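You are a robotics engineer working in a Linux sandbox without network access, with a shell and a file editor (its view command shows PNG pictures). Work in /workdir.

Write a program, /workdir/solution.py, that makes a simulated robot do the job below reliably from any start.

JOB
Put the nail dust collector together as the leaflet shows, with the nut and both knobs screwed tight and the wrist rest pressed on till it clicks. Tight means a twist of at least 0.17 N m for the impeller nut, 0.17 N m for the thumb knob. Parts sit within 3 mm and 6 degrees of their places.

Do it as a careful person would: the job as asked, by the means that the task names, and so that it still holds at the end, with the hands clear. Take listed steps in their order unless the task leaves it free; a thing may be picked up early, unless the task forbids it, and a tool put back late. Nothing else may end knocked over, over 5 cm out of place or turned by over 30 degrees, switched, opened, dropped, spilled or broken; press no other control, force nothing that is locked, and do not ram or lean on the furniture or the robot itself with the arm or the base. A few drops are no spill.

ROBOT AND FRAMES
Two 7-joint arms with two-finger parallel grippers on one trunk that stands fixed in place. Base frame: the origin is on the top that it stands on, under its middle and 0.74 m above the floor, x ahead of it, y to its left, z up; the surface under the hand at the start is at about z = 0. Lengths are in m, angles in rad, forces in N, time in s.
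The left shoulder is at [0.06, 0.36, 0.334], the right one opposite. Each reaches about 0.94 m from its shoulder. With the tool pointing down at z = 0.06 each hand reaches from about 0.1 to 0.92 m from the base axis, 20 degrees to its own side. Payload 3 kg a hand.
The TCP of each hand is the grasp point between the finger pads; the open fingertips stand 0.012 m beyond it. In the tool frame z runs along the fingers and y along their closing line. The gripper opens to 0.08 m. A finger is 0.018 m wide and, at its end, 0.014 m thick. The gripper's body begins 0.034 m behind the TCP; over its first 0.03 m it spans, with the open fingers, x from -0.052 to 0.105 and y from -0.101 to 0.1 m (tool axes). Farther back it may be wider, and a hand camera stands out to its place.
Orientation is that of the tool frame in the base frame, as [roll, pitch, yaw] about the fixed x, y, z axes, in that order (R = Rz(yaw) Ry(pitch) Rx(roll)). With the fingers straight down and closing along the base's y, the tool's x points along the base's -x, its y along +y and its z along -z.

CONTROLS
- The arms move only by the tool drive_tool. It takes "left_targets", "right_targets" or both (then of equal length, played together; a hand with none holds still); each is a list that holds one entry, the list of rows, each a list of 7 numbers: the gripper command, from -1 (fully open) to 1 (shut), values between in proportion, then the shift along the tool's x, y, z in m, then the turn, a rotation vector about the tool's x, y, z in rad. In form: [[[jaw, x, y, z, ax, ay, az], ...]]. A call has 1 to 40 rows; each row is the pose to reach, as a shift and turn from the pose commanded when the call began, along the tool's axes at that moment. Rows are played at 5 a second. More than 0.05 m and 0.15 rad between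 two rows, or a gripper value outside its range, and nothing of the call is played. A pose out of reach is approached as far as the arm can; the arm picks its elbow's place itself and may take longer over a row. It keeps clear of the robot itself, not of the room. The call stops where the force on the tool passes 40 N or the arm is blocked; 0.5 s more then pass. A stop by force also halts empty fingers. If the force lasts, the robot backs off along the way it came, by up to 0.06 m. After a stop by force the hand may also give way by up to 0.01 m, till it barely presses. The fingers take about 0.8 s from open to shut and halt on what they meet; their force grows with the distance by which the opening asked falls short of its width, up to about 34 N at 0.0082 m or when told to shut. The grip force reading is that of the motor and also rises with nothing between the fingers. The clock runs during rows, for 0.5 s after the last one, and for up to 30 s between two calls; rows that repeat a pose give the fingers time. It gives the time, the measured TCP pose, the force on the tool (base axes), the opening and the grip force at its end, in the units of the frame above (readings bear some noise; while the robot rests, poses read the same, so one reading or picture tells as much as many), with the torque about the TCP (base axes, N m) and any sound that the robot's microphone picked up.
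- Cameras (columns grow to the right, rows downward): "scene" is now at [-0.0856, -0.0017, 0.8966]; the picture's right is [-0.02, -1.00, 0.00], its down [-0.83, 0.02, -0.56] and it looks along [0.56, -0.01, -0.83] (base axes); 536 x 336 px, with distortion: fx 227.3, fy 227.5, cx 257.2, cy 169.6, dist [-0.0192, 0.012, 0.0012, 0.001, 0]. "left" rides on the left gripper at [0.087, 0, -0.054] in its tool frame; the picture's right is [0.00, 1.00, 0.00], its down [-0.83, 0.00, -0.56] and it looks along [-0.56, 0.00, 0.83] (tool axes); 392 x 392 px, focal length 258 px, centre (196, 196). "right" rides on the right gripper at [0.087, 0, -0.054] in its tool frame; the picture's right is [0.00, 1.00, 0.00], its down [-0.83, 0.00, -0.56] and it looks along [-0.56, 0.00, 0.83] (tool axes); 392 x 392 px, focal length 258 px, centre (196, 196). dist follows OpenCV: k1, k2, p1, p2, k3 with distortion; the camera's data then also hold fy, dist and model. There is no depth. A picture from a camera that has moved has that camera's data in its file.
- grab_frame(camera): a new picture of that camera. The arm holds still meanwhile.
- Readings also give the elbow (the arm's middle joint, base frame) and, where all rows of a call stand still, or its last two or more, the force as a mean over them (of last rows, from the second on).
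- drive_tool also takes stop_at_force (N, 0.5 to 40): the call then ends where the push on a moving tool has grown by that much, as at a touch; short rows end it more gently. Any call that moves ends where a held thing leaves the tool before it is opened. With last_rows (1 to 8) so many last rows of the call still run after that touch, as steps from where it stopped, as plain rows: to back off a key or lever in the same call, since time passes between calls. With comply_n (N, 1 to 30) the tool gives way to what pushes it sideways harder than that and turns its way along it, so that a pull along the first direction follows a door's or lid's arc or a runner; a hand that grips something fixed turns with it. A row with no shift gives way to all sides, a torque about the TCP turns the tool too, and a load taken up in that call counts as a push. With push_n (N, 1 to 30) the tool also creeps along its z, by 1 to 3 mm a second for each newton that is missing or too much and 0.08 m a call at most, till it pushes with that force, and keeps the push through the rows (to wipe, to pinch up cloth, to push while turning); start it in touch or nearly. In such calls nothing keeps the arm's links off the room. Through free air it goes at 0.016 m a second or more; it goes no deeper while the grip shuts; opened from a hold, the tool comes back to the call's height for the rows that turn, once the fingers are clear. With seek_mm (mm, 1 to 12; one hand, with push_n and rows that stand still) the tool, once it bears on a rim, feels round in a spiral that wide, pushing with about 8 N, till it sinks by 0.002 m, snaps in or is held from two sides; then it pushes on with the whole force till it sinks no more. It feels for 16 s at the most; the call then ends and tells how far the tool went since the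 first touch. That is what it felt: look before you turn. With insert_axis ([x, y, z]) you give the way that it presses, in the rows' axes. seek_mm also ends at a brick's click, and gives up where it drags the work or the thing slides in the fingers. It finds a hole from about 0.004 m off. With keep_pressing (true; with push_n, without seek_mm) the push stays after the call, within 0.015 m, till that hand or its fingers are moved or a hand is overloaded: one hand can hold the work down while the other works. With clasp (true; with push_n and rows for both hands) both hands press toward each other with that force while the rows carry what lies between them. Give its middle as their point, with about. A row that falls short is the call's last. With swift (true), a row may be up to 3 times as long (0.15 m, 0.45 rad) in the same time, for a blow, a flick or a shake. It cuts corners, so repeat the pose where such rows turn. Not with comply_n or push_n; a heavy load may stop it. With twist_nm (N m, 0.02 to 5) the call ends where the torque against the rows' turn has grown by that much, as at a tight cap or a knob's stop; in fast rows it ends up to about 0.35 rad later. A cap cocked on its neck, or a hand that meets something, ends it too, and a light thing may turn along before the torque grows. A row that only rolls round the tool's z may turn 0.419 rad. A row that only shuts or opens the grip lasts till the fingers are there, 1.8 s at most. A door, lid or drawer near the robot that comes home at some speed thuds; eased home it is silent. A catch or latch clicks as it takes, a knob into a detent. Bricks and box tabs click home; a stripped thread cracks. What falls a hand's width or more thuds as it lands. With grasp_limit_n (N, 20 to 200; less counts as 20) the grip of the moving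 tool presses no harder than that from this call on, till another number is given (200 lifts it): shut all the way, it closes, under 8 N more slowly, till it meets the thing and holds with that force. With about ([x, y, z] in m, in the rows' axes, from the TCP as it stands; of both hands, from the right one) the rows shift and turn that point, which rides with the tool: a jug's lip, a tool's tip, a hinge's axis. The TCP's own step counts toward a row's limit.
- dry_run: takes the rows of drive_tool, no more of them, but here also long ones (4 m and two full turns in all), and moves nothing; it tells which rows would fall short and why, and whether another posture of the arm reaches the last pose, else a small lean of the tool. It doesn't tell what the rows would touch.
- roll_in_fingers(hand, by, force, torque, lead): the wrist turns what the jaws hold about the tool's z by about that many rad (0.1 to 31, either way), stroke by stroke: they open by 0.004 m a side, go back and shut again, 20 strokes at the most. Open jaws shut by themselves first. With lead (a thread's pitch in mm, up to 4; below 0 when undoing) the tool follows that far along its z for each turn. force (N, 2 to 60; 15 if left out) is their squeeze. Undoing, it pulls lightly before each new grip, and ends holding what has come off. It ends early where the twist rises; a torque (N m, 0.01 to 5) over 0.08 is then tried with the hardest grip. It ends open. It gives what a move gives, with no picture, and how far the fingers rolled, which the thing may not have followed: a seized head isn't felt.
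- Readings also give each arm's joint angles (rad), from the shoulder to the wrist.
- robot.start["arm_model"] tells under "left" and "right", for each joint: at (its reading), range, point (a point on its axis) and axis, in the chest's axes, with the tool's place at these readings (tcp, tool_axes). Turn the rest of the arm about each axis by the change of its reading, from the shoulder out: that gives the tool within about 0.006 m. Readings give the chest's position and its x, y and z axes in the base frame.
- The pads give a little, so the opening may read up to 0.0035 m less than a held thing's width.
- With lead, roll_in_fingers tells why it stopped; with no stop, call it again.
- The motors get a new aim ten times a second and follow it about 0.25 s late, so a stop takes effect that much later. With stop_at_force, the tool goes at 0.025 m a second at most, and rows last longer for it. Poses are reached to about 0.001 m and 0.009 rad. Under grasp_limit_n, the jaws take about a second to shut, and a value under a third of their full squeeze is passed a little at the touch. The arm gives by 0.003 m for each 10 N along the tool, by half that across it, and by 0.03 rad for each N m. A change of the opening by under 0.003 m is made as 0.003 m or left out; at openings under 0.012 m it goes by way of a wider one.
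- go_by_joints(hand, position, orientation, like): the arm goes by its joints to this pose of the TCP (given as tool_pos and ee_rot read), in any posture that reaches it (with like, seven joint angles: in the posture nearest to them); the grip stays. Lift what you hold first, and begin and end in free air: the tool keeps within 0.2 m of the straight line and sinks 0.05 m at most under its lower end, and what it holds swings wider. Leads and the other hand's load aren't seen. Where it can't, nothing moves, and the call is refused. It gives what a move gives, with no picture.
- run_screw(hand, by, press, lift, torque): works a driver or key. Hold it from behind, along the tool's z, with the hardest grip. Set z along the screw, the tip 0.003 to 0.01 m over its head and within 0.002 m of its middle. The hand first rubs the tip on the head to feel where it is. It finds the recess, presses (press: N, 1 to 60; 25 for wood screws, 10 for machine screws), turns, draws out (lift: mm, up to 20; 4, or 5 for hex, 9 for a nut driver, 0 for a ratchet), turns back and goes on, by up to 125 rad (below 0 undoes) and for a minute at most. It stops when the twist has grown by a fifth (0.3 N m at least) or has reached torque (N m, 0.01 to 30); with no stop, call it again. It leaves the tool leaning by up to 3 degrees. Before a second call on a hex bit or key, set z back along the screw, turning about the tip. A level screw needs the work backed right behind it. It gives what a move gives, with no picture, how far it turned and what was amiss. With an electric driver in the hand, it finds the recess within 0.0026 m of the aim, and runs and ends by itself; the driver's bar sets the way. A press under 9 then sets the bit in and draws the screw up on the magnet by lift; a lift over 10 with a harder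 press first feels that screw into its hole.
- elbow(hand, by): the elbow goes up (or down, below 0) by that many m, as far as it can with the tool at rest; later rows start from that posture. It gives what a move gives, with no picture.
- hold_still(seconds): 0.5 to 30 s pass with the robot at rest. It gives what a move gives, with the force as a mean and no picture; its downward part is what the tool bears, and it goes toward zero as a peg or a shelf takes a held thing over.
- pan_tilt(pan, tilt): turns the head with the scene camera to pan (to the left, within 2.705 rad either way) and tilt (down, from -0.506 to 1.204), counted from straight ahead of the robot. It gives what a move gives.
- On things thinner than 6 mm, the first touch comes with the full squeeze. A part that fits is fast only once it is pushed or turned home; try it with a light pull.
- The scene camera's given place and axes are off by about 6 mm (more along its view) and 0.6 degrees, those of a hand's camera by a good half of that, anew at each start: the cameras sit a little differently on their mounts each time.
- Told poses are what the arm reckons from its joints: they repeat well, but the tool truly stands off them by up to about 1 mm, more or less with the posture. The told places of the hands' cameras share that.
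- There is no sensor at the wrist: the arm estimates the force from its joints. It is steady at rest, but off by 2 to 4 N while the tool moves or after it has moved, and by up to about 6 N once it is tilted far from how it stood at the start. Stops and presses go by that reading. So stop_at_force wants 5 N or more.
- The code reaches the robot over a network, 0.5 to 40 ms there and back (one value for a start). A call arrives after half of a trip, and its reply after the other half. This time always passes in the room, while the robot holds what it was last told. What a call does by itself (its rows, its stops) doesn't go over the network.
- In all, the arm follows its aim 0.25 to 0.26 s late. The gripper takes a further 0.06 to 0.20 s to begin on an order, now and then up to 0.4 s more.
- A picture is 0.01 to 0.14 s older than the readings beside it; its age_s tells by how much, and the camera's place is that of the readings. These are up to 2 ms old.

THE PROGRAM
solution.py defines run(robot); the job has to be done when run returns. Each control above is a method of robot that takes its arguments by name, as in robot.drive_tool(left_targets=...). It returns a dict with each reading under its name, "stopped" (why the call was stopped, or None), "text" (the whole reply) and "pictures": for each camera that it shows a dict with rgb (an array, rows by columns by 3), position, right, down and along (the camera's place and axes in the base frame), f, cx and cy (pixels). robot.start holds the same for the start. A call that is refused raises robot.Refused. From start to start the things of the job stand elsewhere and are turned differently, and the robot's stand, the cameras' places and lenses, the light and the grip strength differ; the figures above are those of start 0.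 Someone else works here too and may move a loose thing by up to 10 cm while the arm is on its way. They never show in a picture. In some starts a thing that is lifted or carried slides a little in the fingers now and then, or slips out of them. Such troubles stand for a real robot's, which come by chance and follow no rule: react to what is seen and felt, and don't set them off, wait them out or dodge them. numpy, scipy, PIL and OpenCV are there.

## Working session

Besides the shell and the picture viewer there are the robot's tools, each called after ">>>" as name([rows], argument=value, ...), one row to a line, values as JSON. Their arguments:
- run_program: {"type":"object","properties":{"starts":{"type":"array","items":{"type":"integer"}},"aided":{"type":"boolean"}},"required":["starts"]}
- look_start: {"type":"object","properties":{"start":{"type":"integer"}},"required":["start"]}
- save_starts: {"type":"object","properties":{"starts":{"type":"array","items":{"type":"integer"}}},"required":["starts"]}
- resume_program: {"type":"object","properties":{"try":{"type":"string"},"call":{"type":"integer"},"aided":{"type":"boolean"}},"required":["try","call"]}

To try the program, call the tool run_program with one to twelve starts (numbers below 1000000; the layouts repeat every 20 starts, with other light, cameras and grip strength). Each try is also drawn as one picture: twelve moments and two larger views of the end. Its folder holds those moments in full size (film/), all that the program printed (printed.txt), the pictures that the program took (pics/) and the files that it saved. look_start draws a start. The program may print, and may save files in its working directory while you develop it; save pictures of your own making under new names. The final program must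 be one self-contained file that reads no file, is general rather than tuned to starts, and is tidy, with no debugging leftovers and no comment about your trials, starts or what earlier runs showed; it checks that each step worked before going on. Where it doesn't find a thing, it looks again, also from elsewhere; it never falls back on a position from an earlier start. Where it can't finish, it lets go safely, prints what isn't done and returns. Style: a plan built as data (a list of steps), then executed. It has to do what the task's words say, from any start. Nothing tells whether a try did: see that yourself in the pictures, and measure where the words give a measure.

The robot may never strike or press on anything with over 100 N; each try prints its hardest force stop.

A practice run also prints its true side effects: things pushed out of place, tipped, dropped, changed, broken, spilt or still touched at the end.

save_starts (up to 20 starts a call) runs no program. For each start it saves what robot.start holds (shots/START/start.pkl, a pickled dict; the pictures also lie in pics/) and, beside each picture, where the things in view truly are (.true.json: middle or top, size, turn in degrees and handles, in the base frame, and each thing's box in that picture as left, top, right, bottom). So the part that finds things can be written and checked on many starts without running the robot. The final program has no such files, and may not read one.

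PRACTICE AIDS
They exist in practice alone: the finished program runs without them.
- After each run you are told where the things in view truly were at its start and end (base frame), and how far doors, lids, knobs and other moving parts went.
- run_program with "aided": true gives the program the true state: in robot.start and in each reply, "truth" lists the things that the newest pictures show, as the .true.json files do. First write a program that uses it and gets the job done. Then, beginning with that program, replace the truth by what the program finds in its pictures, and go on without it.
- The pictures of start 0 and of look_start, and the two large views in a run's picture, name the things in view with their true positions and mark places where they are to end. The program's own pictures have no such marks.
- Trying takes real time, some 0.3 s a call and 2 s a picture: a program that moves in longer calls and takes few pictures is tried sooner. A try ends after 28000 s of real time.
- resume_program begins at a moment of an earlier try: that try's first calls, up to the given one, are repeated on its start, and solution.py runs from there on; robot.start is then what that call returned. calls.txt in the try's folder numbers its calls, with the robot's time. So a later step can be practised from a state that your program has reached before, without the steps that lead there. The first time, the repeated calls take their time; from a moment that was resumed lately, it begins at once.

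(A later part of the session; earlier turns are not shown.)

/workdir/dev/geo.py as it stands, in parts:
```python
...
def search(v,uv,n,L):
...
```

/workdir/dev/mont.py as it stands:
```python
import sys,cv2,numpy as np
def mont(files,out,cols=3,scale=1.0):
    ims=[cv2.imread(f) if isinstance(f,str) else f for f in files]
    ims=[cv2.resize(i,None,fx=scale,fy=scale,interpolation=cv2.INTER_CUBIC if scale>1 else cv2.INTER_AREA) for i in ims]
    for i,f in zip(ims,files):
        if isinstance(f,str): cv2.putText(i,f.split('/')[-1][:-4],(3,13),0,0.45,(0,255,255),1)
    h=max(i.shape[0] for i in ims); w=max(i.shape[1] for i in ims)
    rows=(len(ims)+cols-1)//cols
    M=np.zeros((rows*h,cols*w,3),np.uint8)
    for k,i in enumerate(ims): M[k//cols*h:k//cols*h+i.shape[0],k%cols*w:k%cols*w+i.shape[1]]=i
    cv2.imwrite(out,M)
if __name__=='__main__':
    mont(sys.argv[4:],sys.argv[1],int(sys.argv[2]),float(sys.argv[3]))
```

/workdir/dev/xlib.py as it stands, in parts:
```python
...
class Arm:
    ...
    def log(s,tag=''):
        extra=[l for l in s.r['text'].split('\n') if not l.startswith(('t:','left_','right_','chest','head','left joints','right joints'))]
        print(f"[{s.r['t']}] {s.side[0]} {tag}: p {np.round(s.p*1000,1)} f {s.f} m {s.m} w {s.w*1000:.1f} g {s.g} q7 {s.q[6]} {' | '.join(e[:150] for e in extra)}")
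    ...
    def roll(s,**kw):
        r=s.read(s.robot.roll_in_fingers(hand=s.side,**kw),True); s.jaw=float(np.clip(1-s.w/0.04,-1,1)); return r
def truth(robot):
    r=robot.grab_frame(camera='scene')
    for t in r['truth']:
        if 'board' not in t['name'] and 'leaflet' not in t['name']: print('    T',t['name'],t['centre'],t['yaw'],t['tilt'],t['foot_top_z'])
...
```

```bash
cd /workdir; python3 - <<'EOF'
import json,glob,re,numpy as np
from scipy.spatial.transform import Rotation as Rot
CAM_R=Rot.from_matrix(np.array([[0,1,0],[-0.8268,0,-0.5625],[-0.5625,0,0.8268]]).T).as_matrix()
for s in (0,1,9):
    L=[l for l in open(f'sv/{s}/printed.txt') if ': p [' in l]
    for l,k in zip(L,('002_left','004_right','007_right','009_right','012_right','014_left')):
        p=np.array(re.search(r'p \[(.*?)\]',l).group(1).split(),float)
        j=json.load(open(f'sv/{s}/pics/{k}.json')); R=np.column_stack([j['right'],j['down'],j['along']])@CAM_R.T
        print(s,k,np.round(R.T@(np.array(j['position'])*1000-p),1))
print(j)
import pickle
for s in (0,9):
    S=pickle.load(open(f'shots/{s}/start.pkl','rb'))
    for h in ('left','right'):
        p=S['pictures'][h]; R=Rot.from_euler('xyz',S[h+'_ee_rot']).as_matrix(); print(s,h,np.round(R.T@np.column_stack([p['right'],p['down'],p['along']]),4).T.tolist(),p['position'],S[h+'_tool_pos'],p['age_s'])
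EOF
```

```text
0 002_left [ 84.9   0.4 -53.9]
0 004_right [ 85.9   0.2 -53.7]
0 007_right [ 85.5   0.1 -53.5]
0 009_right [ 86.   -0.  -53.5]
0 012_right [ 85.8   0.2 -53.5]
0 014_left [ 85.1   0.6 -54. ]
1 002_left [ 84.9   0.7 -54.1]
1 004_right [ 85.7   0.4 -53.9]
1 007_right [ 85.9   0.1 -53.9]
1 009_right [ 85.8   0.4 -53.5]
1 012_right [ 85.6   0.3 -53.7]
1 014_left [ 84.8   0.9 -54.1]
9 002_left [ 82.9   1.  -51.2]
9 004_right [ 86.3   0.4 -53.4]
9 007_right [ 86.1   0.3 -53.8]
9 009_right [ 86.1   0.3 -53.3]
9 012_right [ 86.    0.4 -53.6]
9 014_left [ 83.1   1.  -50.7]
{'position': [0.5013, 0.0498, 0.4248], 'right': [0.0012, 0.9935, -0.1137], 'down': [0.9988, 0.0044, 0.0488], 'along': [0.0489, -0.1136, -0.9924], 'f': 257.7, 'cx': 196.0, 'cy': 196.0, 'age_s': 0.043}
0 left [[-0.0008, 1.0, 0.0009], [-0.8269, -0.0001, -0.5623], [-0.5623, -0.0012, 0.8269]] [0.4896 0.0843 0.3984] [0.5745, 0.0835, 0.3447] 0.099
0 right [[-0.0006, 1.0, 0.0007], [-0.8268, -0.0, -0.5626], [-0.5626, -0.001, 0.8268]] [ 0.3941 -0.2585  0.3919] [0.4799, -0.2586, 0.3382] 0.09
9 left [[0.0011, 1.0, -0.0011], [-0.8265, 0.0002, -0.563], [-0.563, 0.0016, 0.8265]] [0.4402 0.2141 0.3844] [0.5231, 0.2132, 0.3334] 0.027
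9 right [[0.0021, 1.0, -0.0011], [-0.8264, 0.0011, -0.563], [-0.563, 0.0021, 0.8264]] [ 0.4383 -0.2419  0.3381] [0.5244, -0.2423, 0.2847] 0.049
```

```bash
mkdir -p /workdir/src; cd /workdir; cat > src/1_geometry.py <<'EOF'
"""Put the nail dust collector together with two arms and their hand cameras.

Things are found in pictures from above and measured by fitting their edges in closer
ones. Each step of PLAN fetches a part, sets it on its seat, makes it fast and checks it;
a step that meets a setback begins again from what the cameras then show.

Lengths are in mm, angles in rad, and poses are 4 x 4 matrices.
"""
import itertools
from dataclasses import dataclass
from typing import Callable, Optional

import cv2
import numpy as np
from numpy.linalg import inv, norm
from scipy.spatial.transform import Rotation


class Setback(Exception):
    """Something did not go as it should; the step can be tried again."""


# ---------------------------------------------------------------- poses and shapes

def shift(x=0.0, y=0.0, z=0.0):
    pose = np.eye(4)
    pose[:3, 3] = x, y, z
    return pose


def turn(x=0.0, y=0.0, z=0.0):
    """The pose that turns by this rotation vector."""
    pose = np.eye(4)
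    pose[:3, :3] = Rotation.from_rotvec([x, y, z]).as_matrix()
    return pose


def frame(position, axes):
    pose = shift(*position)
    pose[:3, :3] = Rotation.from_matrix(axes).as_matrix()
    return pose


def apply(pose, points):
    return np.asarray(points, float) @ pose[:3, :3].T + pose[:3, 3]


def rotvec(pose):
    return Rotation.from_matrix(pose[:3, :3]).as_rotvec()


def tilt(pose):
    """The angle between the pose's z axis and that of its frame."""
    return np.arccos(np.clip(pose[2, 2], -1, 1))


def swing(pose):
    """The shortest turn that takes the frame's z axis to the pose's."""
    axis = np.array([-pose[1, 2], pose[0, 2], 0.0])
    return turn(*axis / norm(axis) * tilt(pose)) if norm(axis) > 1e-9 else turn(y=tilt(pose))


def heading(pose):
    """The turn about its own z axis that the pose has beside its swing."""
    return rotvec(inv(swing(pose)) @ pose)[2]


def level(pose):
    return shift(*pose[:3, 3]) @ turn(z=heading(pose))


def around(count):
    return np.arange(count) * 2 * np.pi / count


def circle(z, diameter, x=0.0, y=0.0, corners=24):
    radius = diameter / 2 * (1 + (np.pi / corners) ** 2 / 3)
    angles = around(corners)
    return np.column_stack([x + radius * np.cos(angles), y + radius * np.sin(angles),
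                            np.full(corners, z)])


def oblong(z, length, width, radius=0.0, x=0.0, y=0.0):
    """A level rectangle with rounded corners, anticlockwise."""
    points = []
    for quarter, (sx, sy) in enumerate(((1, 1), (-1, 1), (-1, -1), (1, -1))):
        for angle in (quarter + np.linspace(0, 1, 5 if radius else 1)) * np.pi / 2:
            points.append([x + sx * (length / 2 - radius) + radius * np.cos(angle),
                           y + sy * (width / 2 - radius) + radius * np.sin(angle), z])
    return np.array(points)


def rod(bottom, top, *args, **kwargs):
    return [circle(z, *args, **kwargs) for z in (bottom, top)]


def block(bottom, top, *args, **kwargs):
    return [oblong(z, *args, **kwargs) for z in (bottom, top)]


class Shape:
    """Convex solids less convex hollows, each a stack of rings, and lines on their faces."""

    def __init__(self, solids, hollows=(), lines=()):
        up = np.array([0.0, 0.0, 1.0])
        self.solids, self.hollows, edges = [], [], []
        for number, rings in enumerate([*solids, *hollows]):
            rings = np.array(rings)
            ahead = np.roll(rings, -1, axis=1)
            sides = np.cross(ahead[:-1] - rings[:-1], rings[1:] - rings[:-1])
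            sides /= norm(sides, axis=2, keepdims=True)
            normals = np.vstack([*sides, -up, up])
            offsets = (normals * np.vstack([*rings[:-1], rings[0, 0], rings[-1, 0]])).sum(1)
            if number >= len(solids):
                self.hollows.append((normals, offsets))
                continue
            self.solids.append((normals, offsets))
            cap = np.broadcast_to(up, rings[:1].shape)
            faces = np.concatenate([-cap, sides, cap])
            edges += [np.stack([rings, ahead, faces[:-1], faces[1:]], 2).reshape(-1, 4, 3),
                      np.stack([rings[:-1], rings[1:], np.roll(sides, 1, axis=1), sides],
                               2).reshape(-1, 4, 3)]
        for line in lines:
            cap = np.broadcast_to(up, line.shape)
            edges.append(np.stack([line, np.roll(line, -1, axis=0), cap, -cap], 1))
        self.start, self.end, self.face, self.next_face = np.vstack(edges).transpose(1, 0, 2)
        self.middle = (self.start.min(0) + self.start.max(0)) / 2
        self.radius = norm(self.start - self.middle, axis=1).max()

    def along(self, spacing, chosen=slice(None)):
        """Points at this spacing along the chosen edges, and the edges' directions there."""
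        start, run = self.start[chosen], (self.end - self.start)[chosen]
        length = norm(run, axis=1)
        reached = np.concatenate([[0], np.cumsum(length)])
        way = np.arange(spacing / 2, reached[-1], spacing)
        edge = np.searchsorted(reached, way) - 1
        direction = run[edge] / length[edge, None]
        return start[edge] + direction * (way - reached[edge])[:, None], direction

    def outline(self, eye, spacing):
        """Points and directions along the silhouettes, sharp edges and lines seen from eye."""
        facing = ((eye - self.start) * self.face).sum(1) > 0
        next_facing = ((eye - self.start) * self.next_face).sum(1) > 0
        sharp = (self.face * self.next_face).sum(1) < 0.5
        return self.along(spacing, (facing != next_facing) | (facing & sharp))

    def distance(self, points):
        """About how far the points are outside the shape."""
        result = np.min([(points @ n.T - d).max(1) for n, d in self.solids], axis=0)
        for normals, offsets in self.hollows:
            result = np.maximum(result, -(points @ normals[:-1].T - offsets[:-1]).max(1))
        return result

    def hides(self, points, eye):
        """Whether the shape stands between each point and the eye."""
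        thickness = np.zeros(len(points))
        for sign, bodies in ((1, self.solids), (-1, self.hollows)):
            for normals, offsets in bodies:
                rate = (eye - points) @ normals.T + 1e-9
                crossing = (offsets - 0.3 * sign - points @ normals.T) / rate
                enters = np.where(rate < 0, crossing, 0).max(1)
                leaves = np.where(rate > 0, crossing, 1).min(1)
                thickness += sign * np.maximum(leaves - enters, 0)
        return thickness * norm(eye - points, axis=1) > 0.2
EOF
cat > src/2_things.py <<'EOF'


# ---------------------------------------------------------------- the things of the job

@dataclass(eq=False)
class Kind:
    """A sort of thing. Its frame has the origin under its middle and z up, as assembled."""
    name: str
    shape: Shape
    pattern: list               # rings that mark it out from above, the first all round it
    tint: Callable              # from brightness, redness and blueness to 'may be its colour'
    turns: int                  # how often it looks the same in a full turn; 0 if round
    grip: float = 0.0           # height of the TCP when it is held from above
    width: float = 0.0          # what the fingers close on there
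    slack: float = 0.0          # how far along its x the grip may lie from the middle
    stem: Optional[tuple] = None    # height and width of a grip that leaves the top free


def grey(bright, red, blue):
    return (abs(blue) < 0.2) & (abs(red) < 0.16)


STUD, PEG_X, PEG_Y, DECK = 77.5, 50.0, -94.0, 60.0

HOUSING = Kind(
    'housing',
    Shape([block(5, 58, 184, 190, 14.7, y=-22) + [oblong(DECK, 180, 186, 12.7, y=-22)],
           rod(16, 47, 5, corners=8),
           *[rod(DECK, 75, 5, x=side * STUD, corners=8) for side in (1, -1)],
           *[block(DECK, 68, 8, 8, x=side * PEG_X, y=PEG_Y) for side in (1, -1)]],
          hollows=[block(54, DECK, 116, 116), rod(12, 54, 103.6)],
          lines=[oblong(58.5, 116, 116, 3), circle(54, 103.6, corners=48), circle(16, 40)]),
    [oblong(58, 184, 190, 14.7, y=-22), circle(58, 103.6, corners=48)], grey, turns=1)

LEAFLET = Kind(
    'leaflet', Shape([[oblong(0, 420, 193, y=96.5), oblong(265, 420, 10, y=128)]]),
    [oblong(0, 420, 40, y=20)], grey, turns=1)

IMPELLER = Kind(
    'impeller',
    Shape([rod(0, 2, 92, corners=48), rod(2, 20, 28)], lines=[circle(20, 6.8)]),
    [circle(2, 92, corners=48)], lambda bright, red, blue: red + 0.6 * blue > 0.07,
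    turns=0, grip=22.5, width=28)

NUT = Kind(
    'nut', Shape([rod(3, 15, 24.4), rod(0, 3, 13)], lines=[circle(0, 6)]),
    [circle(15, 24.4)], lambda bright, red, blue: bright > 0,
    turns=0, grip=15.5, width=24.4, stem=(5, 24.4))

KNOB = Kind(
    'knob', Shape([rod(15, 27, 24.4), rod(0, 15, 13.3)], lines=[circle(0, 6)]),
    [circle(20, 24.4)], lambda bright, red, blue: bright < 130,
    turns=0, grip=27, width=24.4, stem=(3, 13.3))

FILTER = Kind(
    'filter',
    Shape([block(0, 15.5, 114, 114, 3), block(15.5, 29, 35.6, 5.8)],
          lines=[oblong(15.5, 106.6, 50.4, y=side * 28.1) for side in (1, -1)]),
    [oblong(15.5, 112, 112), oblong(15.5, 108, 108), oblong(15.5, 108, 5)],
    lambda bright, red, blue: cv2.dilate(np.uint8(blue - red > 0.3), np.ones((31, 31))),
    turns=2, grip=29.5, width=5.8, slack=8)

GRILLE = Kind(
    'grille',
    Shape([block(0, 14, 127.5, 127.5, 5), block(14, 30, 55, 19, 3), block(0, 4, 178, 21, 4)],
          lines=[circle(4, 7, x=side * STUD) for side in (1, -1)]),
    [oblong(14, 127.5, 127.5, 5), *[oblong(14, 25, 21, x=side * 76.5) for side in (1, -1)]],
    lambda bright, red, blue: bright < 125, turns=2, grip=29, width=19.5, slack=15)

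REST = Kind(
    'wrist rest',
    Shape([[oblong(0, 146, 30, 11.5), *block(2, 17.5, 150, 34, 13.5), oblong(22, 141, 25, 9)]]),
    [oblong(18, 150, 34, 13.5)], lambda bright, red, blue: (red < -0.08) & (red + blue < -0.13),
    turns=2, grip=22, width=34, slack=40)


@dataclass(eq=False)
class Thing:
    kind: Kind
    pose: np.ndarray
    support: float = 0.0        # the share of its edges that the pictures bear out
    score: float = 0.0          # the length of the edges borne out less that of the others

    @property
    def middle(self):
        return apply(self.pose, self.kind.shape.middle)
EOF
cat > src/3_vision.py <<'EOF'


# ---------------------------------------------------------------- pictures

def finger_shape(opening):
    """Both fingers in the tool frame."""
    return Shape([[oblong(-34, 21, 17, y=side * (opening / 2 + 18.5)),
                   oblong(-22, 21, 17, y=side * (opening / 2 + 18.5)),
                   oblong(-7, 18, 15, y=side * (opening / 2 + 7.5))] for side in (1, -1)]
                 + [block(-7, 12, 18, 14, y=side * (opening / 2 + 7)) for side in (1, -1)])


class View:
    """A picture from a hand's camera."""

    def __init__(self, picture, arm):
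        self.arm, self.tool = arm, arm.pose
        self.rgb = cv2.GaussianBlur(picture['rgb'].astype(np.float32), (0, 0), 0.6)
        self.focal = picture['f']
        self.centre = np.array([picture['cx'], picture['cy']]) - 0.5
        self.told = frame(1000 * np.array(picture['position']),
                          np.column_stack([picture[axis] for axis in ('right', 'down', 'along')]))
        self.free = np.zeros(self.rgb.shape[:2], np.float32)
        self.free[3:-10, 3:-3] = 1
        corners = apply(self.tool, finger_shape(arm.opening).start)
        for side in (1, -1):
            finger = self.project(corners[side * apply(inv(self.tool), corners)[:, 1] > 0])
            cv2.fillConvexPoly(self.free, cv2.convexHull(np.int32(finger)), 0)
        self.free = cv2.erode(self.free, np.ones((7, 7)))

    @property
    def camera(self):
        return self.told @ self.arm.mount

    def project(self, points):
        local = apply(inv(self.camera), points)
        return local[..., :2] / np.maximum(local[..., 2:], 1) * self.focal + self.centre

    def read(self, pixels, image=None):
        """The picture (or an image that goes with it) at a 2-D array of pixel positions."""
        return cv2.remap(self.rgb if image is None else image, np.float32(pixels), None,
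                         cv2.INTER_CUBIC)

    def nearest_edges(self, pixels, normals, reach):
        """How far along each normal the nearest clear edge lies, and how clear it is (0 to 1)."""
        steps = np.arange(-reach - 1, reach + 1.01, 0.5)
        line = pixels[:, None] + steps[:, None] * normals[:, None]
        aside = normals[:, None, ::-1] * [-1, 1]
        before, on, after = (np.log(self.read(line + k * aside).clip(0) + 30) for k in (-1, 0, 1))
        profile = (before + on + after) / 3
        across = norm(profile[:, 2:] - profile[:, :-2], axis=2)
        lengthwise = norm(after - before, axis=2)[:, 1:-1] / 2
        low, middle, high = across[:, :-2], across[:, 1:-1], across[:, 2:]
        peak = (middle > low) & (middle >= high) & (middle > 1.2 * lengthwise[:, 1:-1])
        merit = peak * np.sqrt(middle) * np.exp(-1.4 * (steps[2:-2] / reach) ** 2)
        best = np.arange(len(pixels)), merit.argmax(1)
        bend = np.minimum(low[best] - 2 * middle[best] + high[best], -1e-6)
        offset = steps[2:-2][best[1]] + (0.25 * (low[best] - high[best]) / bend).clip(-0.5, 0.5)
        return offset, peak[best] * np.clip((middle[best] - 0.02) / 0.05, 0, 1)


def spot(kind, view, height, count):
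    """The likeliest poses of a thing that stands at this height, each with a merit."""
    cell, size = 1.5, 480
    corner = view.camera[:2, 3] - cell * size / 2
    grid = corner + cell * np.dstack(np.meshgrid(np.arange(size), np.arange(size)))
    plane = height + kind.pattern[0][0, 2]
    pixels = view.project(np.dstack([grid, np.full((size, size), plane)]))
    rgb, free = view.read(pixels).clip(0), view.read(pixels, view.free) > 0.9
    light = np.log(rgb + 30)
    slope = cv2.Sobel(light, -1, 1, 0) / 8 + 1j * cv2.Sobel(light, -1, 0, 1) / 8
    edges = free * (slope ** 2).sum(2) / ((abs(slope) ** 2).sum(2) + 0.03 ** 2)
    colour = np.log(cv2.GaussianBlur(rgb, (0, 0), 0.7) + 8)
    tinted = free * np.float32(kind.tint(rgb[..., 1], colour[..., 0] - colour[..., 1],
                                         colour[..., 2] - colour[..., 1]))
    points, directions = Shape([], lines=kind.pattern).along(cell / 2)
    half = int(norm(points[:, :2], axis=1).max() / cell) + 2
    yaws = around(90) if kind.turns else [0.0]
    merits = []
    for yaw in yaws[:len(yaws) // max(kind.turns, 1)]:
        stencil, area = np.zeros((2 * half + 1,) * 2, complex), np.zeros((2 * half + 1,) * 2)
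        column, row = np.int32(apply(turn(z=yaw), points)[:, :2] / cell + half + 0.5).T
        across = np.exp(1j * yaw) * (directions[:, 1] - 1j * directions[:, 0])
        np.add.at(stencil, (row, column), across ** 2 / len(points))
        ring = apply(turn(z=yaw), kind.pattern[0])[:, :2] / cell + half + 0.5
        cv2.fillConvexPoly(area, np.int32(ring), 1)
        real, imag, fill = (
            cv2.filter2D(np.float32(image), -1, np.float32(kernel), borderType=cv2.BORDER_CONSTANT)
            for image, kernel in ((edges.real, stencil.real), (edges.imag, stencil.imag),
                                  (tinted, area / area.sum())))
        merits.append((real + imag) * (0.2 + 0.8 * fill))
    merit, best = np.max(merits, 0), np.argmax(merits, 0)
    rows, columns = np.nonzero((merit == cv2.dilate(merit, np.ones((7, 7)))) & (merit > 0.05))
    found = [(merit[at], shift(*grid[at], height) @ turn(z=yaws[best[at]]))
             for at in zip(rows, columns)]
    return sorted(found, key=lambda entry: -entry[0])[:count]


def match(thing, view, others, reach):
    """Pair the thing's visible edge points with edges in the picture.

    Gives the points, how far each lies from its edge in pixels, how that changes as the point
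    moves, and how clear the edge is.
    """
    camera, shape = view.camera, thing.kind.shape
    eye = camera[:3, 3]
    points, directions = shape.outline(apply(inv(thing.pose), eye), max(1.2, shape.radius / 40))
    points, directions = apply(thing.pose, points), directions @ thing.pose[:3, :3].T
    pixels = view.project(points)
    seen = view.read(pixels[None].clip(-9, 999), view.free)[0] > 0.9
    for other in [thing, *others]:
        local = inv(other.pose)
        seen[seen] = ~other.kind.shape.hides(apply(local, points[seen]), apply(local, eye))
    points, pixels = points[seen], pixels[seen]
    if not seen.any():
        return points, np.zeros(0), points, np.zeros(0)
    normals = (view.project(points + directions[seen]) - pixels)[:, ::-1] * [1, -1]
    normals /= norm(normals, axis=1, keepdims=True) + 1e-9
    offset, clearness = view.nearest_edges(pixels, normals, reach)
    depth = (points - eye) @ camera[:3, 2]
    slope = np.column_stack([view.focal * normals, -((pixels - view.centre) * normals).sum(1)])
    return points, offset, slope @ camera[:3, :3].T / depth[:, None], clearness


FREE = (50, 50, 50, 1, 1, 1)            # how far a fit may go along and about a thing's axes
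UPRIGHT = (50, 50, 50, 0, 0, 1)
STANDING = (50, 50, 0, 0, 0, 1)
COARSE, FINE = (12, 8, 6, 4, 3, 2, 2), (4, 3, 2, 2)     # how far edges are sought, in pixels


def fit(guess, views, others=(), freedom=FREE, reaches=COARSE, calibrate=False):
    """Move a thing till its edges lie on those in the pictures; no reaches only rates it.

    With calibrate, the mount of the camera that took the pictures is corrected too.
    """
    thing = Thing(guess.kind, guess.pose)
    shape = thing.kind.shape
    others = [other for other in others if norm(other.middle - thing.middle)
              < other.kind.shape.radius + shape.radius + 40]
    scale = np.array([*freedom, *np.repeat([6, 0.012], 3) * calibrate], float)
    scale[5] *= thing.kind.turns > 0
    moved = np.zeros(12)
    for reach in reaches:
        rows, offsets, clear = [], [], []
        for view in views:
            points, offset, slope, clearness = match(thing, view, others, reach)
            axes, camera = thing.pose[:3, :3], view.camera
            rows.append(scale * np.hstack([
                slope @ axes, np.cross(points - thing.middle, slope) @ axes,
                -slope @ camera[:3, :3], -np.cross(points - camera[:3, 3], slope) @ camera[:3, :3]]))
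            offsets.append(offset)
            clear.append(clearness)
        rows, offsets, clear = np.vstack(rows), np.concatenate(offsets), np.concatenate(clear)
        step = np.zeros(12)
        for spread in reach * np.array([1, 0.5, 0.3, 0.25, 0.25]):
            weighted = rows.T * clear / (1 + ((offsets - rows @ step) / spread) ** 2) / spread ** 2
            step = np.linalg.solve(weighted @ rows + 8 * np.eye(12), weighted @ offsets - 8 * moved)
        moved += step
        step *= scale
        thing.pose = (thing.pose @ shift(*shape.middle + step[:3]) @ turn(*step[3:6])
                      @ shift(*-shape.middle))
        if calibrate:
            views[0].arm.mount = views[0].arm.mount @ shift(*step[6:9]) @ turn(*step[9:])
    borne_out = []
    for view in views:
        _, offset, slope, clearness = match(thing, view, others, 2)
        borne_out.append(clearness * np.exp(-offset ** 2 / (1 + (0.5 * norm(slope, axis=1)) ** 2)))
    borne_out = np.concatenate(borne_out)
    thing.support = borne_out.sum() / (len(borne_out) + 10)
    thing.score = (borne_out - 0.35).sum()
    return thing


def best_fit(guesses, *args, **kwargs):
    return max((fit(guess, *args, **kwargs) for guess in guesses), key=lambda thing: thing.score)
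EOF
cat > dev/off.py <<'EOF'
"""Offline helpers: load saved pictures as Views, draw overlays."""
import sys,json,glob,time,cv2,numpy as np
sys.path.insert(0,'dev')
from mont import mont
np.set_printoptions(precision=2,suppress=True,linewidth=220)
exec(''.join(open(f).read() for f in sorted(glob.glob('src/[123]_*.py'))))
CAM=frame([85.5,0.4,-53.8],np.array([[0,1,0],[-0.8268,0,-0.5625],[-0.5625,0,0.8268]]).T)
class FakeArm:
    def __init__(s): s.mount=np.eye(4); s.opening=80
def load(path,arm,opening=80):
    j=json.load(open(path+'.json')); j['rgb']=cv2.imread(path+'.png')[...,::-1].copy()
    arm.pose=frame(1000*np.array(j['position']),np.column_stack([j['right'],j['down'],j['along']]))@inv(CAM); arm.opening=opening
    v=View(j,arm); v.name=path; return v
NAMES={'collector housing':HOUSING,'fan impeller':IMPELLER,'pleated filter':FILTER,'top grille':GRILLE,'impeller nut':NUT,'thumb knob':KNOB,'wrist rest':REST,'dust collector leaflet':LEAFLET}
def truths(lists):
    o={}
    for v in lists:
        for t in v or []:
            if t['name'] in NAMES: o[(t['name'],tuple(t['centre']))]=(NAMES[t['name']],1000*np.array(t['centre']),t['yaw'],t['tilt'])
    return list(o.values())
def overlay(v,things,S=2,crop=None,others=()):
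    im=cv2.resize(v.rgb.clip(0,255).astype(np.uint8)[...,::-1],None,fx=S,fy=S,interpolation=cv2.INTER_CUBIC); im=(255*(im/255.)**0.8).astype(np.uint8)
    for c in cv2.findContours(cv2.resize(np.uint8(v.free),None,fx=S,fy=S),cv2.RETR_LIST,cv2.CHAIN_APPROX_SIMPLE)[0]: cv2.polylines(im,[c],True,(255,255,0),1)
    for t in things:
        P,off,sl,cl=match(t,v,[o for o in others if o is not t],2)
        for q,o,c in zip((v.project(P)+0.5)*S-0.5,off,cl):
            cv2.circle(im,(int(q[0]*16),int(q[1]*16)),14,(0,255,0) if abs(o)<1 and c>.5 else (0,0,255),-1,cv2.LINE_AA,4)
    if crop:
        c=(v.project(things[0].middle)*S).astype(int); h=crop*S//2; im=cv2.copyMakeBorder(im,h,h,h,h,0)[max(c[1],0):c[1]+2*h,max(c[0],0):c[0]+2*h]
    return im
EOF
cat > dev/t1.py <<'EOF'
exec(open('dev/off.py').read())
for s in map(int,sys.argv[1:]):
    T=truths(json.load(open(f'sv/{s}/truth.json')).values()); L,R=FakeArm(),FakeArm()
    V={k:load(f'sv/{s}/pics/{k}',L if 'left' in k else R) for k in ('002_left','004_right','007_right')}
    line=f'{s:2}'
    for kind,k,h in ((HOUSING,'007_right',0),(LEAFLET,'007_right',0),(IMPELLER,'004_right',4),(REST,'004_right',4),(FILTER,'002_left',4),(GRILLE,'002_left',4)):
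        t0=time.time(); c=spot(kind,V[k],h,4); t=[x for x in T if x[0] is kind][0]
        d=[norm((Thing(kind,p).middle-t[1])[:2]) for m,p in c]
        far=[m for (m,p),e in zip(c,d) if e>40]
        dy=(np.degrees(heading(c[0][1]))-t[2]+180/max(kind.turns,1))%(360/max(kind.turns,1))-180/max(kind.turns,1)
        line+=f' | {kind.name[:4]} {c[0][0]:.2f}/{max(far,default=0):.2f} d{d[0]:3.0f} y{dy*(kind.turns>0):4.0f} {time.time()-t0:.1f}s'
    print(line,flush=True)
EOF
python3 dev/t1.py $(seq 0 19)
```

```text
 0 | hous 0.81/0.00 d  5 y   2 2.1s | leaf 0.35/0.35 d143 y-178 2.5s | impe 0.88/0.00 d  5 y   0 0.1s | wris 0.86/0.20 d  3 y   1 1.9s | filt 0.69/0.33 d  2 y  -2 0.8s | gril 0.62/0.29 d  4 y  -1 1.0s
 1 | hous 0.93/0.00 d  6 y   1 2.4s | leaf 0.37/0.36 d  6 y   1 2.5s | impe 0.73/0.10 d  7 y   0 0.0s | wris 0.89/0.17 d  8 y  -0 1.7s | filt 0.77/0.37 d  1 y   0 0.8s | gril 0.64/0.41 d  1 y   2 0.9s
 2 | hous 0.84/0.00 d  2 y  -0 2.1s | leaf 0.33/0.33 d  5 y  -2 2.5s | impe 0.84/0.10 d  3 y  -0 0.1s | wris 0.92/0.19 d  5 y  -1 1.8s | filt 0.68/0.34 d  2 y   1 0.9s | gril 0.57/0.34 d  3 y   1 1.0s
 3 | hous 0.89/0.00 d  8 y  -1 2.2s | leaf 0.42/0.42 d149 y-179 2.6s | impe 0.89/0.11 d  7 y  -0 0.1s | wris 0.89/0.15 d  8 y  -1 1.8s | filt 0.75/0.36 d  1 y   2 0.9s | gril 0.40/0.40 d176 y  12 1.0s
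 4 | hous 0.86/0.00 d  2 y   1 2.3s | leaf 0.38/0.36 d  5 y  -1 2.7s | impe 0.79/0.00 d  2 y  -0 0.1s | wris 0.92/0.45 d  2 y   1 1.8s | filt 0.79/0.37 d  6 y  -1 0.9s | gril 0.65/0.00 d  3 y   2 1.0s
 5 | hous 0.90/0.00 d  4 y   1 2.4s | leaf 0.35/0.35 d154 y-178 2.8s | impe 0.77/0.10 d  5 y  -0 0.1s | wris 0.90/0.13 d  4 y  -1 1.9s | filt 0.73/0.00 d  5 y -90 0.9s | gril 0.72/0.35 d  2 y  -2 1.0s
 6 | hous 0.86/0.00 d  2 y   1 2.4s | leaf 0.46/0.45 d  2 y   0 2.8s | impe 0.75/0.11 d  4 y  -0 0.1s | wris 0.71/0.15 d  5 y   2 1.9s | filt 0.71/0.34 d  3 y   0 0.9s | gril 0.69/0.45 d  7 y   2 1.0s
 7 | hous 0.90/0.00 d  2 y   2 2.4s | leaf 0.37/0.37 d150 y 178 2.8s | impe 0.80/0.11 d  2 y   0 0.1s | wris 0.82/0.26 d  2 y   2 2.0s | filt 0.76/0.40 d  4 y  -0 0.9s | gril 0.52/0.41 d  5 y  -2 1.0s
 8 | hous 0.83/0.00 d  1 y   2 2.4s | leaf 0.41/0.41 d150 y 179 2.8s | impe 0.86/0.10 d  2 y  -0 0.1s | wris 0.70/0.18 d  0 y   2 2.0s | filt 0.79/0.38 d  6 y   0 0.9s | gril 0.61/0.47 d  3 y  -1 1.0s
 9 | hous 0.83/0.00 d  4 y  -2 2.4s | leaf 0.44/0.44 d146 y 180 2.9s | impe 0.87/0.00 d  5 y  -0 0.1s | wris 0.92/0.43 d  4 y  -0 2.0s | filt 0.85/0.40 d  6 y   0 0.9s | gril 0.55/0.41 d  2 y   2 1.0s
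10 | hous 0.86/0.00 d  3 y   2 2.4s | leaf 0.35/0.35 d150 y 178 2.9s | impe 0.76/0.00 d  4 y   0 0.1s | wris 0.90/0.13 d  2 y  -1 2.0s | filt 0.80/0.47 d  3 y   1 0.9s | gril 0.76/0.39 d  5 y  -1 1.0s
11 | hous 0.84/0.00 d  2 y  -2 2.5s | leaf 0.37/0.37 d  5 y   1 2.9s | impe 0.73/0.00 d  0 y  -0 0.1s | wris 0.90/0.16 d  3 y  -3 2.0s | filt 0.75/0.42 d  4 y   1 0.9s | gril 0.68/0.00 d  1 y  -1 1.0s
12 | hous 0.88/0.00 d  4 y   0 2.4s | leaf 0.37/0.37 d  8 y  -2 2.8s | impe 0.85/0.00 d  4 y  -0 0.1s | wris 0.89/0.31 d  5 y   1 2.0s | filt 0.73/0.48 d  2 y  -0 0.9s | gril 0.70/0.00 d  4 y  -0 1.0s
13 | hous 0.85/0.00 d  4 y  -2 2.3s | leaf 0.34/0.34 d152 y 178 2.7s | impe 0.74/0.10 d  5 y  -0 0.1s | wris 0.92/0.23 d  4 y  -1 1.9s | filt 0.78/0.35 d  7 y  -0 0.8s | gril 0.42/0.39 d  6 y   2 1.0s
14 | hous 0.86/0.00 d  2 y   0 2.3s | leaf 0.37/0.36 d  6 y   1 2.7s | impe 0.80/0.00 d  4 y   0 0.1s | wris 0.88/0.00 d  3 y  -0 2.0s | filt 0.71/0.48 d  6 y -89 0.9s | gril 0.68/0.00 d  5 y  -1 1.0s
15 | hous 0.83/0.00 d  6 y  -2 2.3s | leaf 0.47/0.47 d158 y-180 2.7s | impe 0.76/0.10 d  6 y  -0 0.1s | wris 0.84/0.42 d  6 y   0 1.9s | filt 0.76/0.42 d  5 y  -0 0.8s | gril 0.46/0.36 d  6 y  -0 1.0s
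16 | hous 0.71/0.00 d  1 y  -1 2.3s | leaf 0.40/0.40 d  6 y   1 2.8s | impe 0.79/0.00 d  3 y   0 0.1s | wris 0.92/0.14 d  2 y   0 1.9s | filt 0.72/0.49 d  6 y   2 0.8s | gril 0.40/0.21 d  1 y   1 1.0s
17 | hous 0.83/0.00 d  3 y   2 2.2s | leaf 0.41/0.41 d154 y-180 2.7s | impe 0.78/0.00 d  2 y   0 0.1s | wris 0.85/0.16 d  3 y   0 1.9s | filt 0.76/0.38 d  3 y   0 0.9s | gril 0.68/0.00 d  1 y   0 1.0s
18 | hous 0.73/0.00 d  4 y  -1 2.3s | leaf 0.36/0.36 d 23 y  -1 2.7s | impe 0.62/0.11 d  2 y  -0 0.1s | wris 0.85/0.14 d  5 y   0 2.0s | filt 0.77/0.37 d  4 y  -1 0.8s | gril 0.61/0.00 d  7 y   1 1.0s
19 | hous 0.87/0.00 d  3 y  -1 2.4s | leaf 0.32/0.32 d  7 y  -1 2.8s | impe 0.77/0.00 d  4 y   0 0.1s | wris 0.93/0.00 d  3 y  -1 2.0s | filt 0.77/0.35 d  7 y  -1 0.9s | gril 0.58/0.35 d  5 y  -2 1.0s
```

```bash
cd /workdir; python3 - <<'EOF'
import re
p='src/2_things.py'; s=open(p).read()
s=s.replace("""    pattern: list               # rings that mark it out from above, the first all round it
""","""    pattern: list               # rings that mark it out from above; the first has its colour
""")
s=s.replace("[oblong(0, 420, 40, y=20)], grey, turns=1)","[np.array([[-210, 0, 0], [210, 0, 0], [210, 60, 0], [-210, 60, 0.0]]), oblong(0, 420, 1)],\n    grey, turns=1)")
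s=s.replace("lambda bright, red, blue: bright < 125, turns=2, grip=29, width=19.5, slack=15)","lambda bright, red, blue: (bright < 130) & (abs(blue) < 0.2),\n    turns=2, grip=29, width=19.5, slack=15)")
open(p,'w').write(s)
EOF
cat > dev/t2.py <<'EOF'
exec(open('dev/off.py').read())
for s in map(int,sys.argv[1:]):
    T=truths(json.load(open(f'sv/{s}/truth.json')).values()); L,R=FakeArm(),FakeArm()
    V={k:load(f'sv/{s}/pics/{k}',L if 'left' in k else R) for k in ('002_left','004_right','007_right')}
    line=f'{s:2}'; known=[]; ims=[]
    for kind,k,h in ((HOUSING,'007_right',0),(LEAFLET,'007_right',0),(IMPELLER,'004_right',4),(REST,'004_right',4),(FILTER,'002_left',4),(GRILLE,'002_left',4)):
        c=spot(kind,V[k],h,3); t=[x for x in T if x[0] is kind][0]; t0=time.time()
        var=[np.eye(4)]+([turn(z=np.pi/2)] if kind is FILTER else [])
        F=[fit(Thing(kind,p@q),[V[k]],known,STANDING,(6,4,3,2,2)) for m,p in c for q in var]
        F.sort(key=lambda f:-f.score); b=F[0]; known.append(b)
        mid=b.middle if kind is not LEAFLET else apply(b.pose,[0,96.5,0])
        far=[f.support for f in F if norm(f.middle-b.middle)>30]
        dy=(np.degrees(heading(b.pose))-t[2]+180/max(kind.turns,1))%(360/max(kind.turns,1))-180/max(kind.turns,1)
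        line+=f' | {kind.name[:4]} {b.support:.2f}/{max(far,default=0):.2f} d{norm((mid-t[1])[:2]):3.0f} y{dy*(kind.turns>0):3.0f}'
    print(line)
    v=V['004_right']; line='      '
    for kind in (NUT,KNOB):
        line+=kind.name+': '
        n=0
        for m,p in spot(kind,v,3,40):
            th=Thing(kind,p); eye=v.camera[:3,3]
            if any(o.kind.shape.hides(apply(inv(o.pose),[p[:3,3]+[0,0,12]]),apply(inv(o.pose),eye))[0] or o.kind.shape.distance(apply(inv(o.pose),[p[:3,3]+[0,0,3]]))[0]<6 for o in known): continue
            d=[(norm((x[1]-th.middle)[:2]),x[0].name,x[3]) for x in T if x[0] in (NUT,KNOB)]; d=min(d)
            line+=f'{m:.2f}'+(f'({d[1][0]}{d[2]:.0f},{d[0]:.0f}) ' if d[0]<15 else '(-) '); n+=1
            if n==5: break
    print(line,flush=True)
    if len(sys.argv)<5: mont([overlay(v,known,2,None,known) for v in V.values()],f'pics/t{s}.png',3,0.8)
EOF
python3 dev/t2.py $(seq 0 9) > /tmp/a & python3 dev/t2.py $(seq 10 19) > /tmp/b; wait; cat /tmp/a /tmp/b
```

```text
 0 | hous 0.63/0.00 d  6 y -0 | leaf 0.66/0.26 d 14 y  0 | impe 0.79/0.19 d  5 y  0 | wris 0.66/0.43 d  5 y -0 | filt 0.80/0.39 d  1 y -0 | gril 0.61/0.00 d  6 y  1
      nut: 0.87(k180,4) 0.78(n0,5) 0.78(k0,8) 0.38(-) 0.36(-) knob: 0.89(k180,3) 0.80(k0,6) 0.67(n0,4) 0.36(-) 0.26(-) 
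 1 | hous 0.79/0.00 d  6 y  1 | leaf 0.75/0.23 d  7 y -0 | impe 0.85/0.23 d  6 y  0 | wris 0.74/0.38 d 10 y -1 | filt 0.84/0.45 d  2 y  0 | gril 0.87/0.00 d  2 y -0
      nut: 0.74(n0,4) 0.74(k0,5) 0.61(k0,7) 0.38(-) 0.38(-) knob: 0.76(k0,3) 0.70(k0,5) 0.38(-) 0.37(-) 0.30(-) 
 2 | hous 0.75/0.00 d  3 y -0 | leaf 0.70/0.00 d  2 y -0 | impe 0.87/0.30 d  3 y -0 | wris 0.81/0.34 d  4 y -1 | filt 0.76/0.46 d  5 y -0 | gril 0.72/0.51 d  4 y -1
      nut: 0.68(k0,8) 0.66(k0,2) 0.48(n0,5) 0.46(k0,6) 0.41(n0,10) knob: 0.66(k0,6) 0.56(k0,2) 0.34(-) 0.34(-) 0.33(-) 
 3 | hous 0.66/0.00 d  8 y  0 | leaf 0.70/0.00 d  5 y  1 | impe 0.80/0.29 d  7 y -0 | wris 0.87/0.84 d  9 y  0 | filt 0.80/0.46 d  1 y  1 | gril 0.74/0.35 d  2 y  0
      nut: 0.81(k180,8) 0.55(n34,7) 0.42(-) 0.36(-) 0.35(-) knob: 0.80(k180,8) 0.56(n34,7) 0.41(-) 0.33(-) 0.32(-) 
 4 | hous 0.78/0.00 d  2 y  0 | leaf 0.81/0.16 d  3 y  0 | impe 0.84/0.25 d  3 y -0 | wris 0.89/0.53 d  1 y  1 | filt 0.88/0.43 d  4 y -1 | gril 0.90/0.00 d  3 y  0
      nut: 0.89(n0,3) 0.75(k0,1) 0.58(k0,2) 0.40(k0,7) 0.39(-) knob: 0.76(k0,2) 0.33(k0,2) 0.33(-) 0.31(-) 0.30(-) 
 5 | hous 0.76/0.00 d  4 y  0 | leaf 0.79/0.65 d  3 y -0 | impe 0.85/0.18 d  4 y -0 | wris 0.80/0.00 d  5 y -0 | filt 0.74/0.00 d  1 y -0 | gril 0.79/0.34 d  2 y -1
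      nut: 0.88(k0,6) 0.86(k180,8) 0.56(n32,3) 0.40(-) 0.36(-) knob: 0.89(k0,7) 0.86(k180,9) 0.34(-) 0.33(-) 0.29(-) 
 6 | hous 0.71/0.00 d  2 y  0 | leaf 0.84/0.74 d  3 y  0 | impe 0.84/0.21 d  4 y -0 | wris 0.74/0.39 d  4 y -0 | filt 0.73/0.43 d  4 y  0 | gril 0.74/0.00 d  7 y  0
      nut: 0.75(k0,11) 0.70(k0,3) 0.63(k0,3) 0.62(n29,3) 0.62(k0,3) knob: 0.79(k0,8) 0.73(k0,3) 0.33(-) 0.33(-) 0.31(n29,5) 
 7 | hous 0.76/0.00 d  2 y  0 | leaf 0.82/0.67 d  3 y  0 | impe 0.85/0.15 d  1 y  0 | wris 0.86/0.51 d  2 y  0 | filt 0.78/0.52 d  4 y -0 | gril 0.75/0.51 d  3 y -0
      nut: 0.82(k0,2) 0.77(k0,4) 0.56(n40,2) 0.47(-) 0.37(-) knob: 0.84(k0,1) 0.79(k0,3) 0.37(n40,3) 0.36(-) 0.32(-) 
 8 | hous 0.84/0.00 d  1 y  0 | leaf 0.79/0.71 d  5 y -0 | impe 0.84/0.24 d  1 y -0 | wris 0.84/0.54 d  1 y  0 | filt 0.88/0.50 d  6 y -1 | gril 0.78/0.41 d  5 y -0
      nut: 0.81(k180,2) 0.63(n0,1) 0.53(k0,4) 0.39(-) 0.39(-) knob: 0.81(k180,6) 0.40(-) 0.39(k0,4) 0.39(-) 0.28(-) 
 9 | hous 0.58/0.00 d  4 y -0 | leaf 0.81/0.63 d  8 y -0 | impe 0.87/0.25 d  5 y -0 | wris 0.81/0.54 d  4 y  1 | filt 0.63/0.38 d  7 y  1 | gril 0.59/0.54 d  1 y  1
      nut: 0.87(n0,5) 0.80(k0,10) 0.77(k0,8) 0.39(-) 0.38(-) knob: 0.81(k0,6) 0.80(k0,3) 0.34(-) 0.29(-) 0.27(-) 
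10 | hous 0.78/0.00 d  2 y  0 | leaf 0.76/0.65 d  8 y  0 | impe 0.66/0.22 d  2 y  0 | wris 0.85/0.00 d  2 y -0 | filt 0.89/0.53 d  3 y  0 | gril 0.84/0.00 d  5 y  0
      nut: 0.82(k0,2) 0.82(k0,1) 0.64(n0,0) 0.54(n0,6) 0.42(-) knob: 0.81(k0,2) 0.81(k0,3) 0.33(-) 0.29(-) 0.26(n0,14) 
11 | hous 0.75/0.00 d  2 y -0 | leaf 0.86/0.70 d  2 y -0 | impe 0.80/0.19 d  1 y -0 | wris 0.86/0.67 d  2 y -1 | filt 0.73/0.44 d  3 y -0 | gril 0.73/0.00 d  3 y -1
      nut: 0.85(k0,5) 0.83(n0,3) 0.77(k0,4) 0.36(-) 0.34(-) knob: 0.85(k0,3) 0.79(k0,3) 0.36(-) 0.34(-) 0.31(-) 
12 | hous 0.73/0.00 d  4 y  1 | leaf 0.86/0.15 d  4 y -0 | impe 0.79/0.29 d  5 y -0 | wris 0.85/0.37 d  4 y -0 | filt 0.77/0.00 d  3 y 90 | gril 0.77/0.45 d  3 y -1
      nut: 0.81(k0,3) 0.63(k90,7) 0.55(-) 0.50(n0,4) 0.38(-) knob: 0.82(k0,4) 0.64(k90,8) 0.55(-) 0.35(-) 0.34(-) 
13 | hous 0.49/0.00 d  2 y -1 | leaf 0.81/0.00 d 12 y  0 | impe 0.66/0.22 d  6 y -0 | wris 0.69/0.38 d  4 y -1 | filt 0.82/0.55 d  6 y -1 | gril 0.74/0.40 d  5 y  0
      nut: 0.90(n0,4) 0.85(k0,10) 0.84(k0,4) 0.68(k0,5) 0.37(-) knob: 0.85(k0,4) 0.79(k0,7) 0.36(-) 0.32(-) 0.32(-) 
14 | hous 0.70/0.00 d  1 y  0 | leaf 0.88/0.58 d  2 y -0 | impe 0.66/0.23 d  2 y  0 | wris 0.81/0.61 d  2 y  0 | filt 0.75/0.57 d  6 y 90 | gril 0.75/0.00 d  3 y -0
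      nut: 0.88(k0,2) 0.87(k0,1) 0.77(n0,1) 0.38(-) 0.37(-) knob: 0.89(k0,2) 0.88(k0,2) 0.37(-) 0.30(-) 0.29(-) 
15 | hous 0.66/0.00 d  6 y -0 | leaf 0.65/0.14 d  5 y -0 | impe 0.81/0.38 d  6 y -0 | wris 0.82/0.44 d  6 y -0 | filt 0.63/0.43 d  5 y -0 | gril 0.53/0.34 d  8 y -0
      nut: 0.81(k0,10) 0.68(k0,8) 0.62(k0,5) 0.37(-) 0.34(-) knob: 0.74(k0,7) 0.36(-) 0.35(k0,6) 0.33(k0,8) 0.32(-) 
16 | hous 0.84/0.00 d  1 y -1 | leaf 0.79/0.00 d  5 y  0 | impe 0.75/0.24 d  3 y  0 | wris 0.65/0.22 d  1 y -0 | filt 0.70/0.51 d  7 y  0 | gril 0.70/0.36 d  4 y  0
      nut: 0.90(k0,2) 0.62(n0,3) 0.46(n0,12) 0.41(-) 0.39(-) knob: 0.91(k0,2) 0.40(-) 0.36(-) 0.32(-) 0.31(n0,14) 
17 | hous 0.78/0.00 d  3 y  0 | leaf 0.85/0.00 d  2 y  0 | impe 0.86/0.19 d  2 y  0 | wris 0.77/0.56 d  3 y -0 | filt 0.77/0.64 d  3 y -0 | gril 0.81/0.47 d  1 y -0
      nut: 0.81(k180,5) 0.72(k0,5) 0.63(n34,2) 0.59(n34,8) 0.40(-) knob: 0.82(k180,7) 0.75(k0,3) 0.40(-) 0.39(-) 0.37(n34,2) 
18 | hous 0.43/0.00 d  5 y  0 | leaf 0.77/0.00 d  5 y  0 | impe 0.71/0.20 d  3 y -0 | wris 0.71/0.30 d  6 y -1 | filt 0.76/0.43 d  4 y  0 | gril 0.58/0.00 d  7 y  0
      nut: 0.88(k0,7) 0.83(n0,5) 0.81(k0,11) 0.38(-) 0.37(-) knob: 0.87(k0,6) 0.82(k0,8) 0.37(-) 0.37(-) 0.34(-) 
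19 | hous 0.77/0.00 d  3 y  0 | leaf 0.85/0.00 d  3 y  1 | impe 0.89/0.27 d  4 y  0 | wris 0.89/0.56 d  3 y  0 | filt 0.60/0.35 d  7 y  0 | gril 0.70/0.48 d  5 y -0
      nut: 0.81(k180,5) 0.49(k0,5) 0.48(n37,6) 0.46(n37,2) 0.44(k0,4) knob: 0.81(k180,7) 0.47(k0,4) 0.38(-) 0.37(n37,6) 0.35(-) 
```

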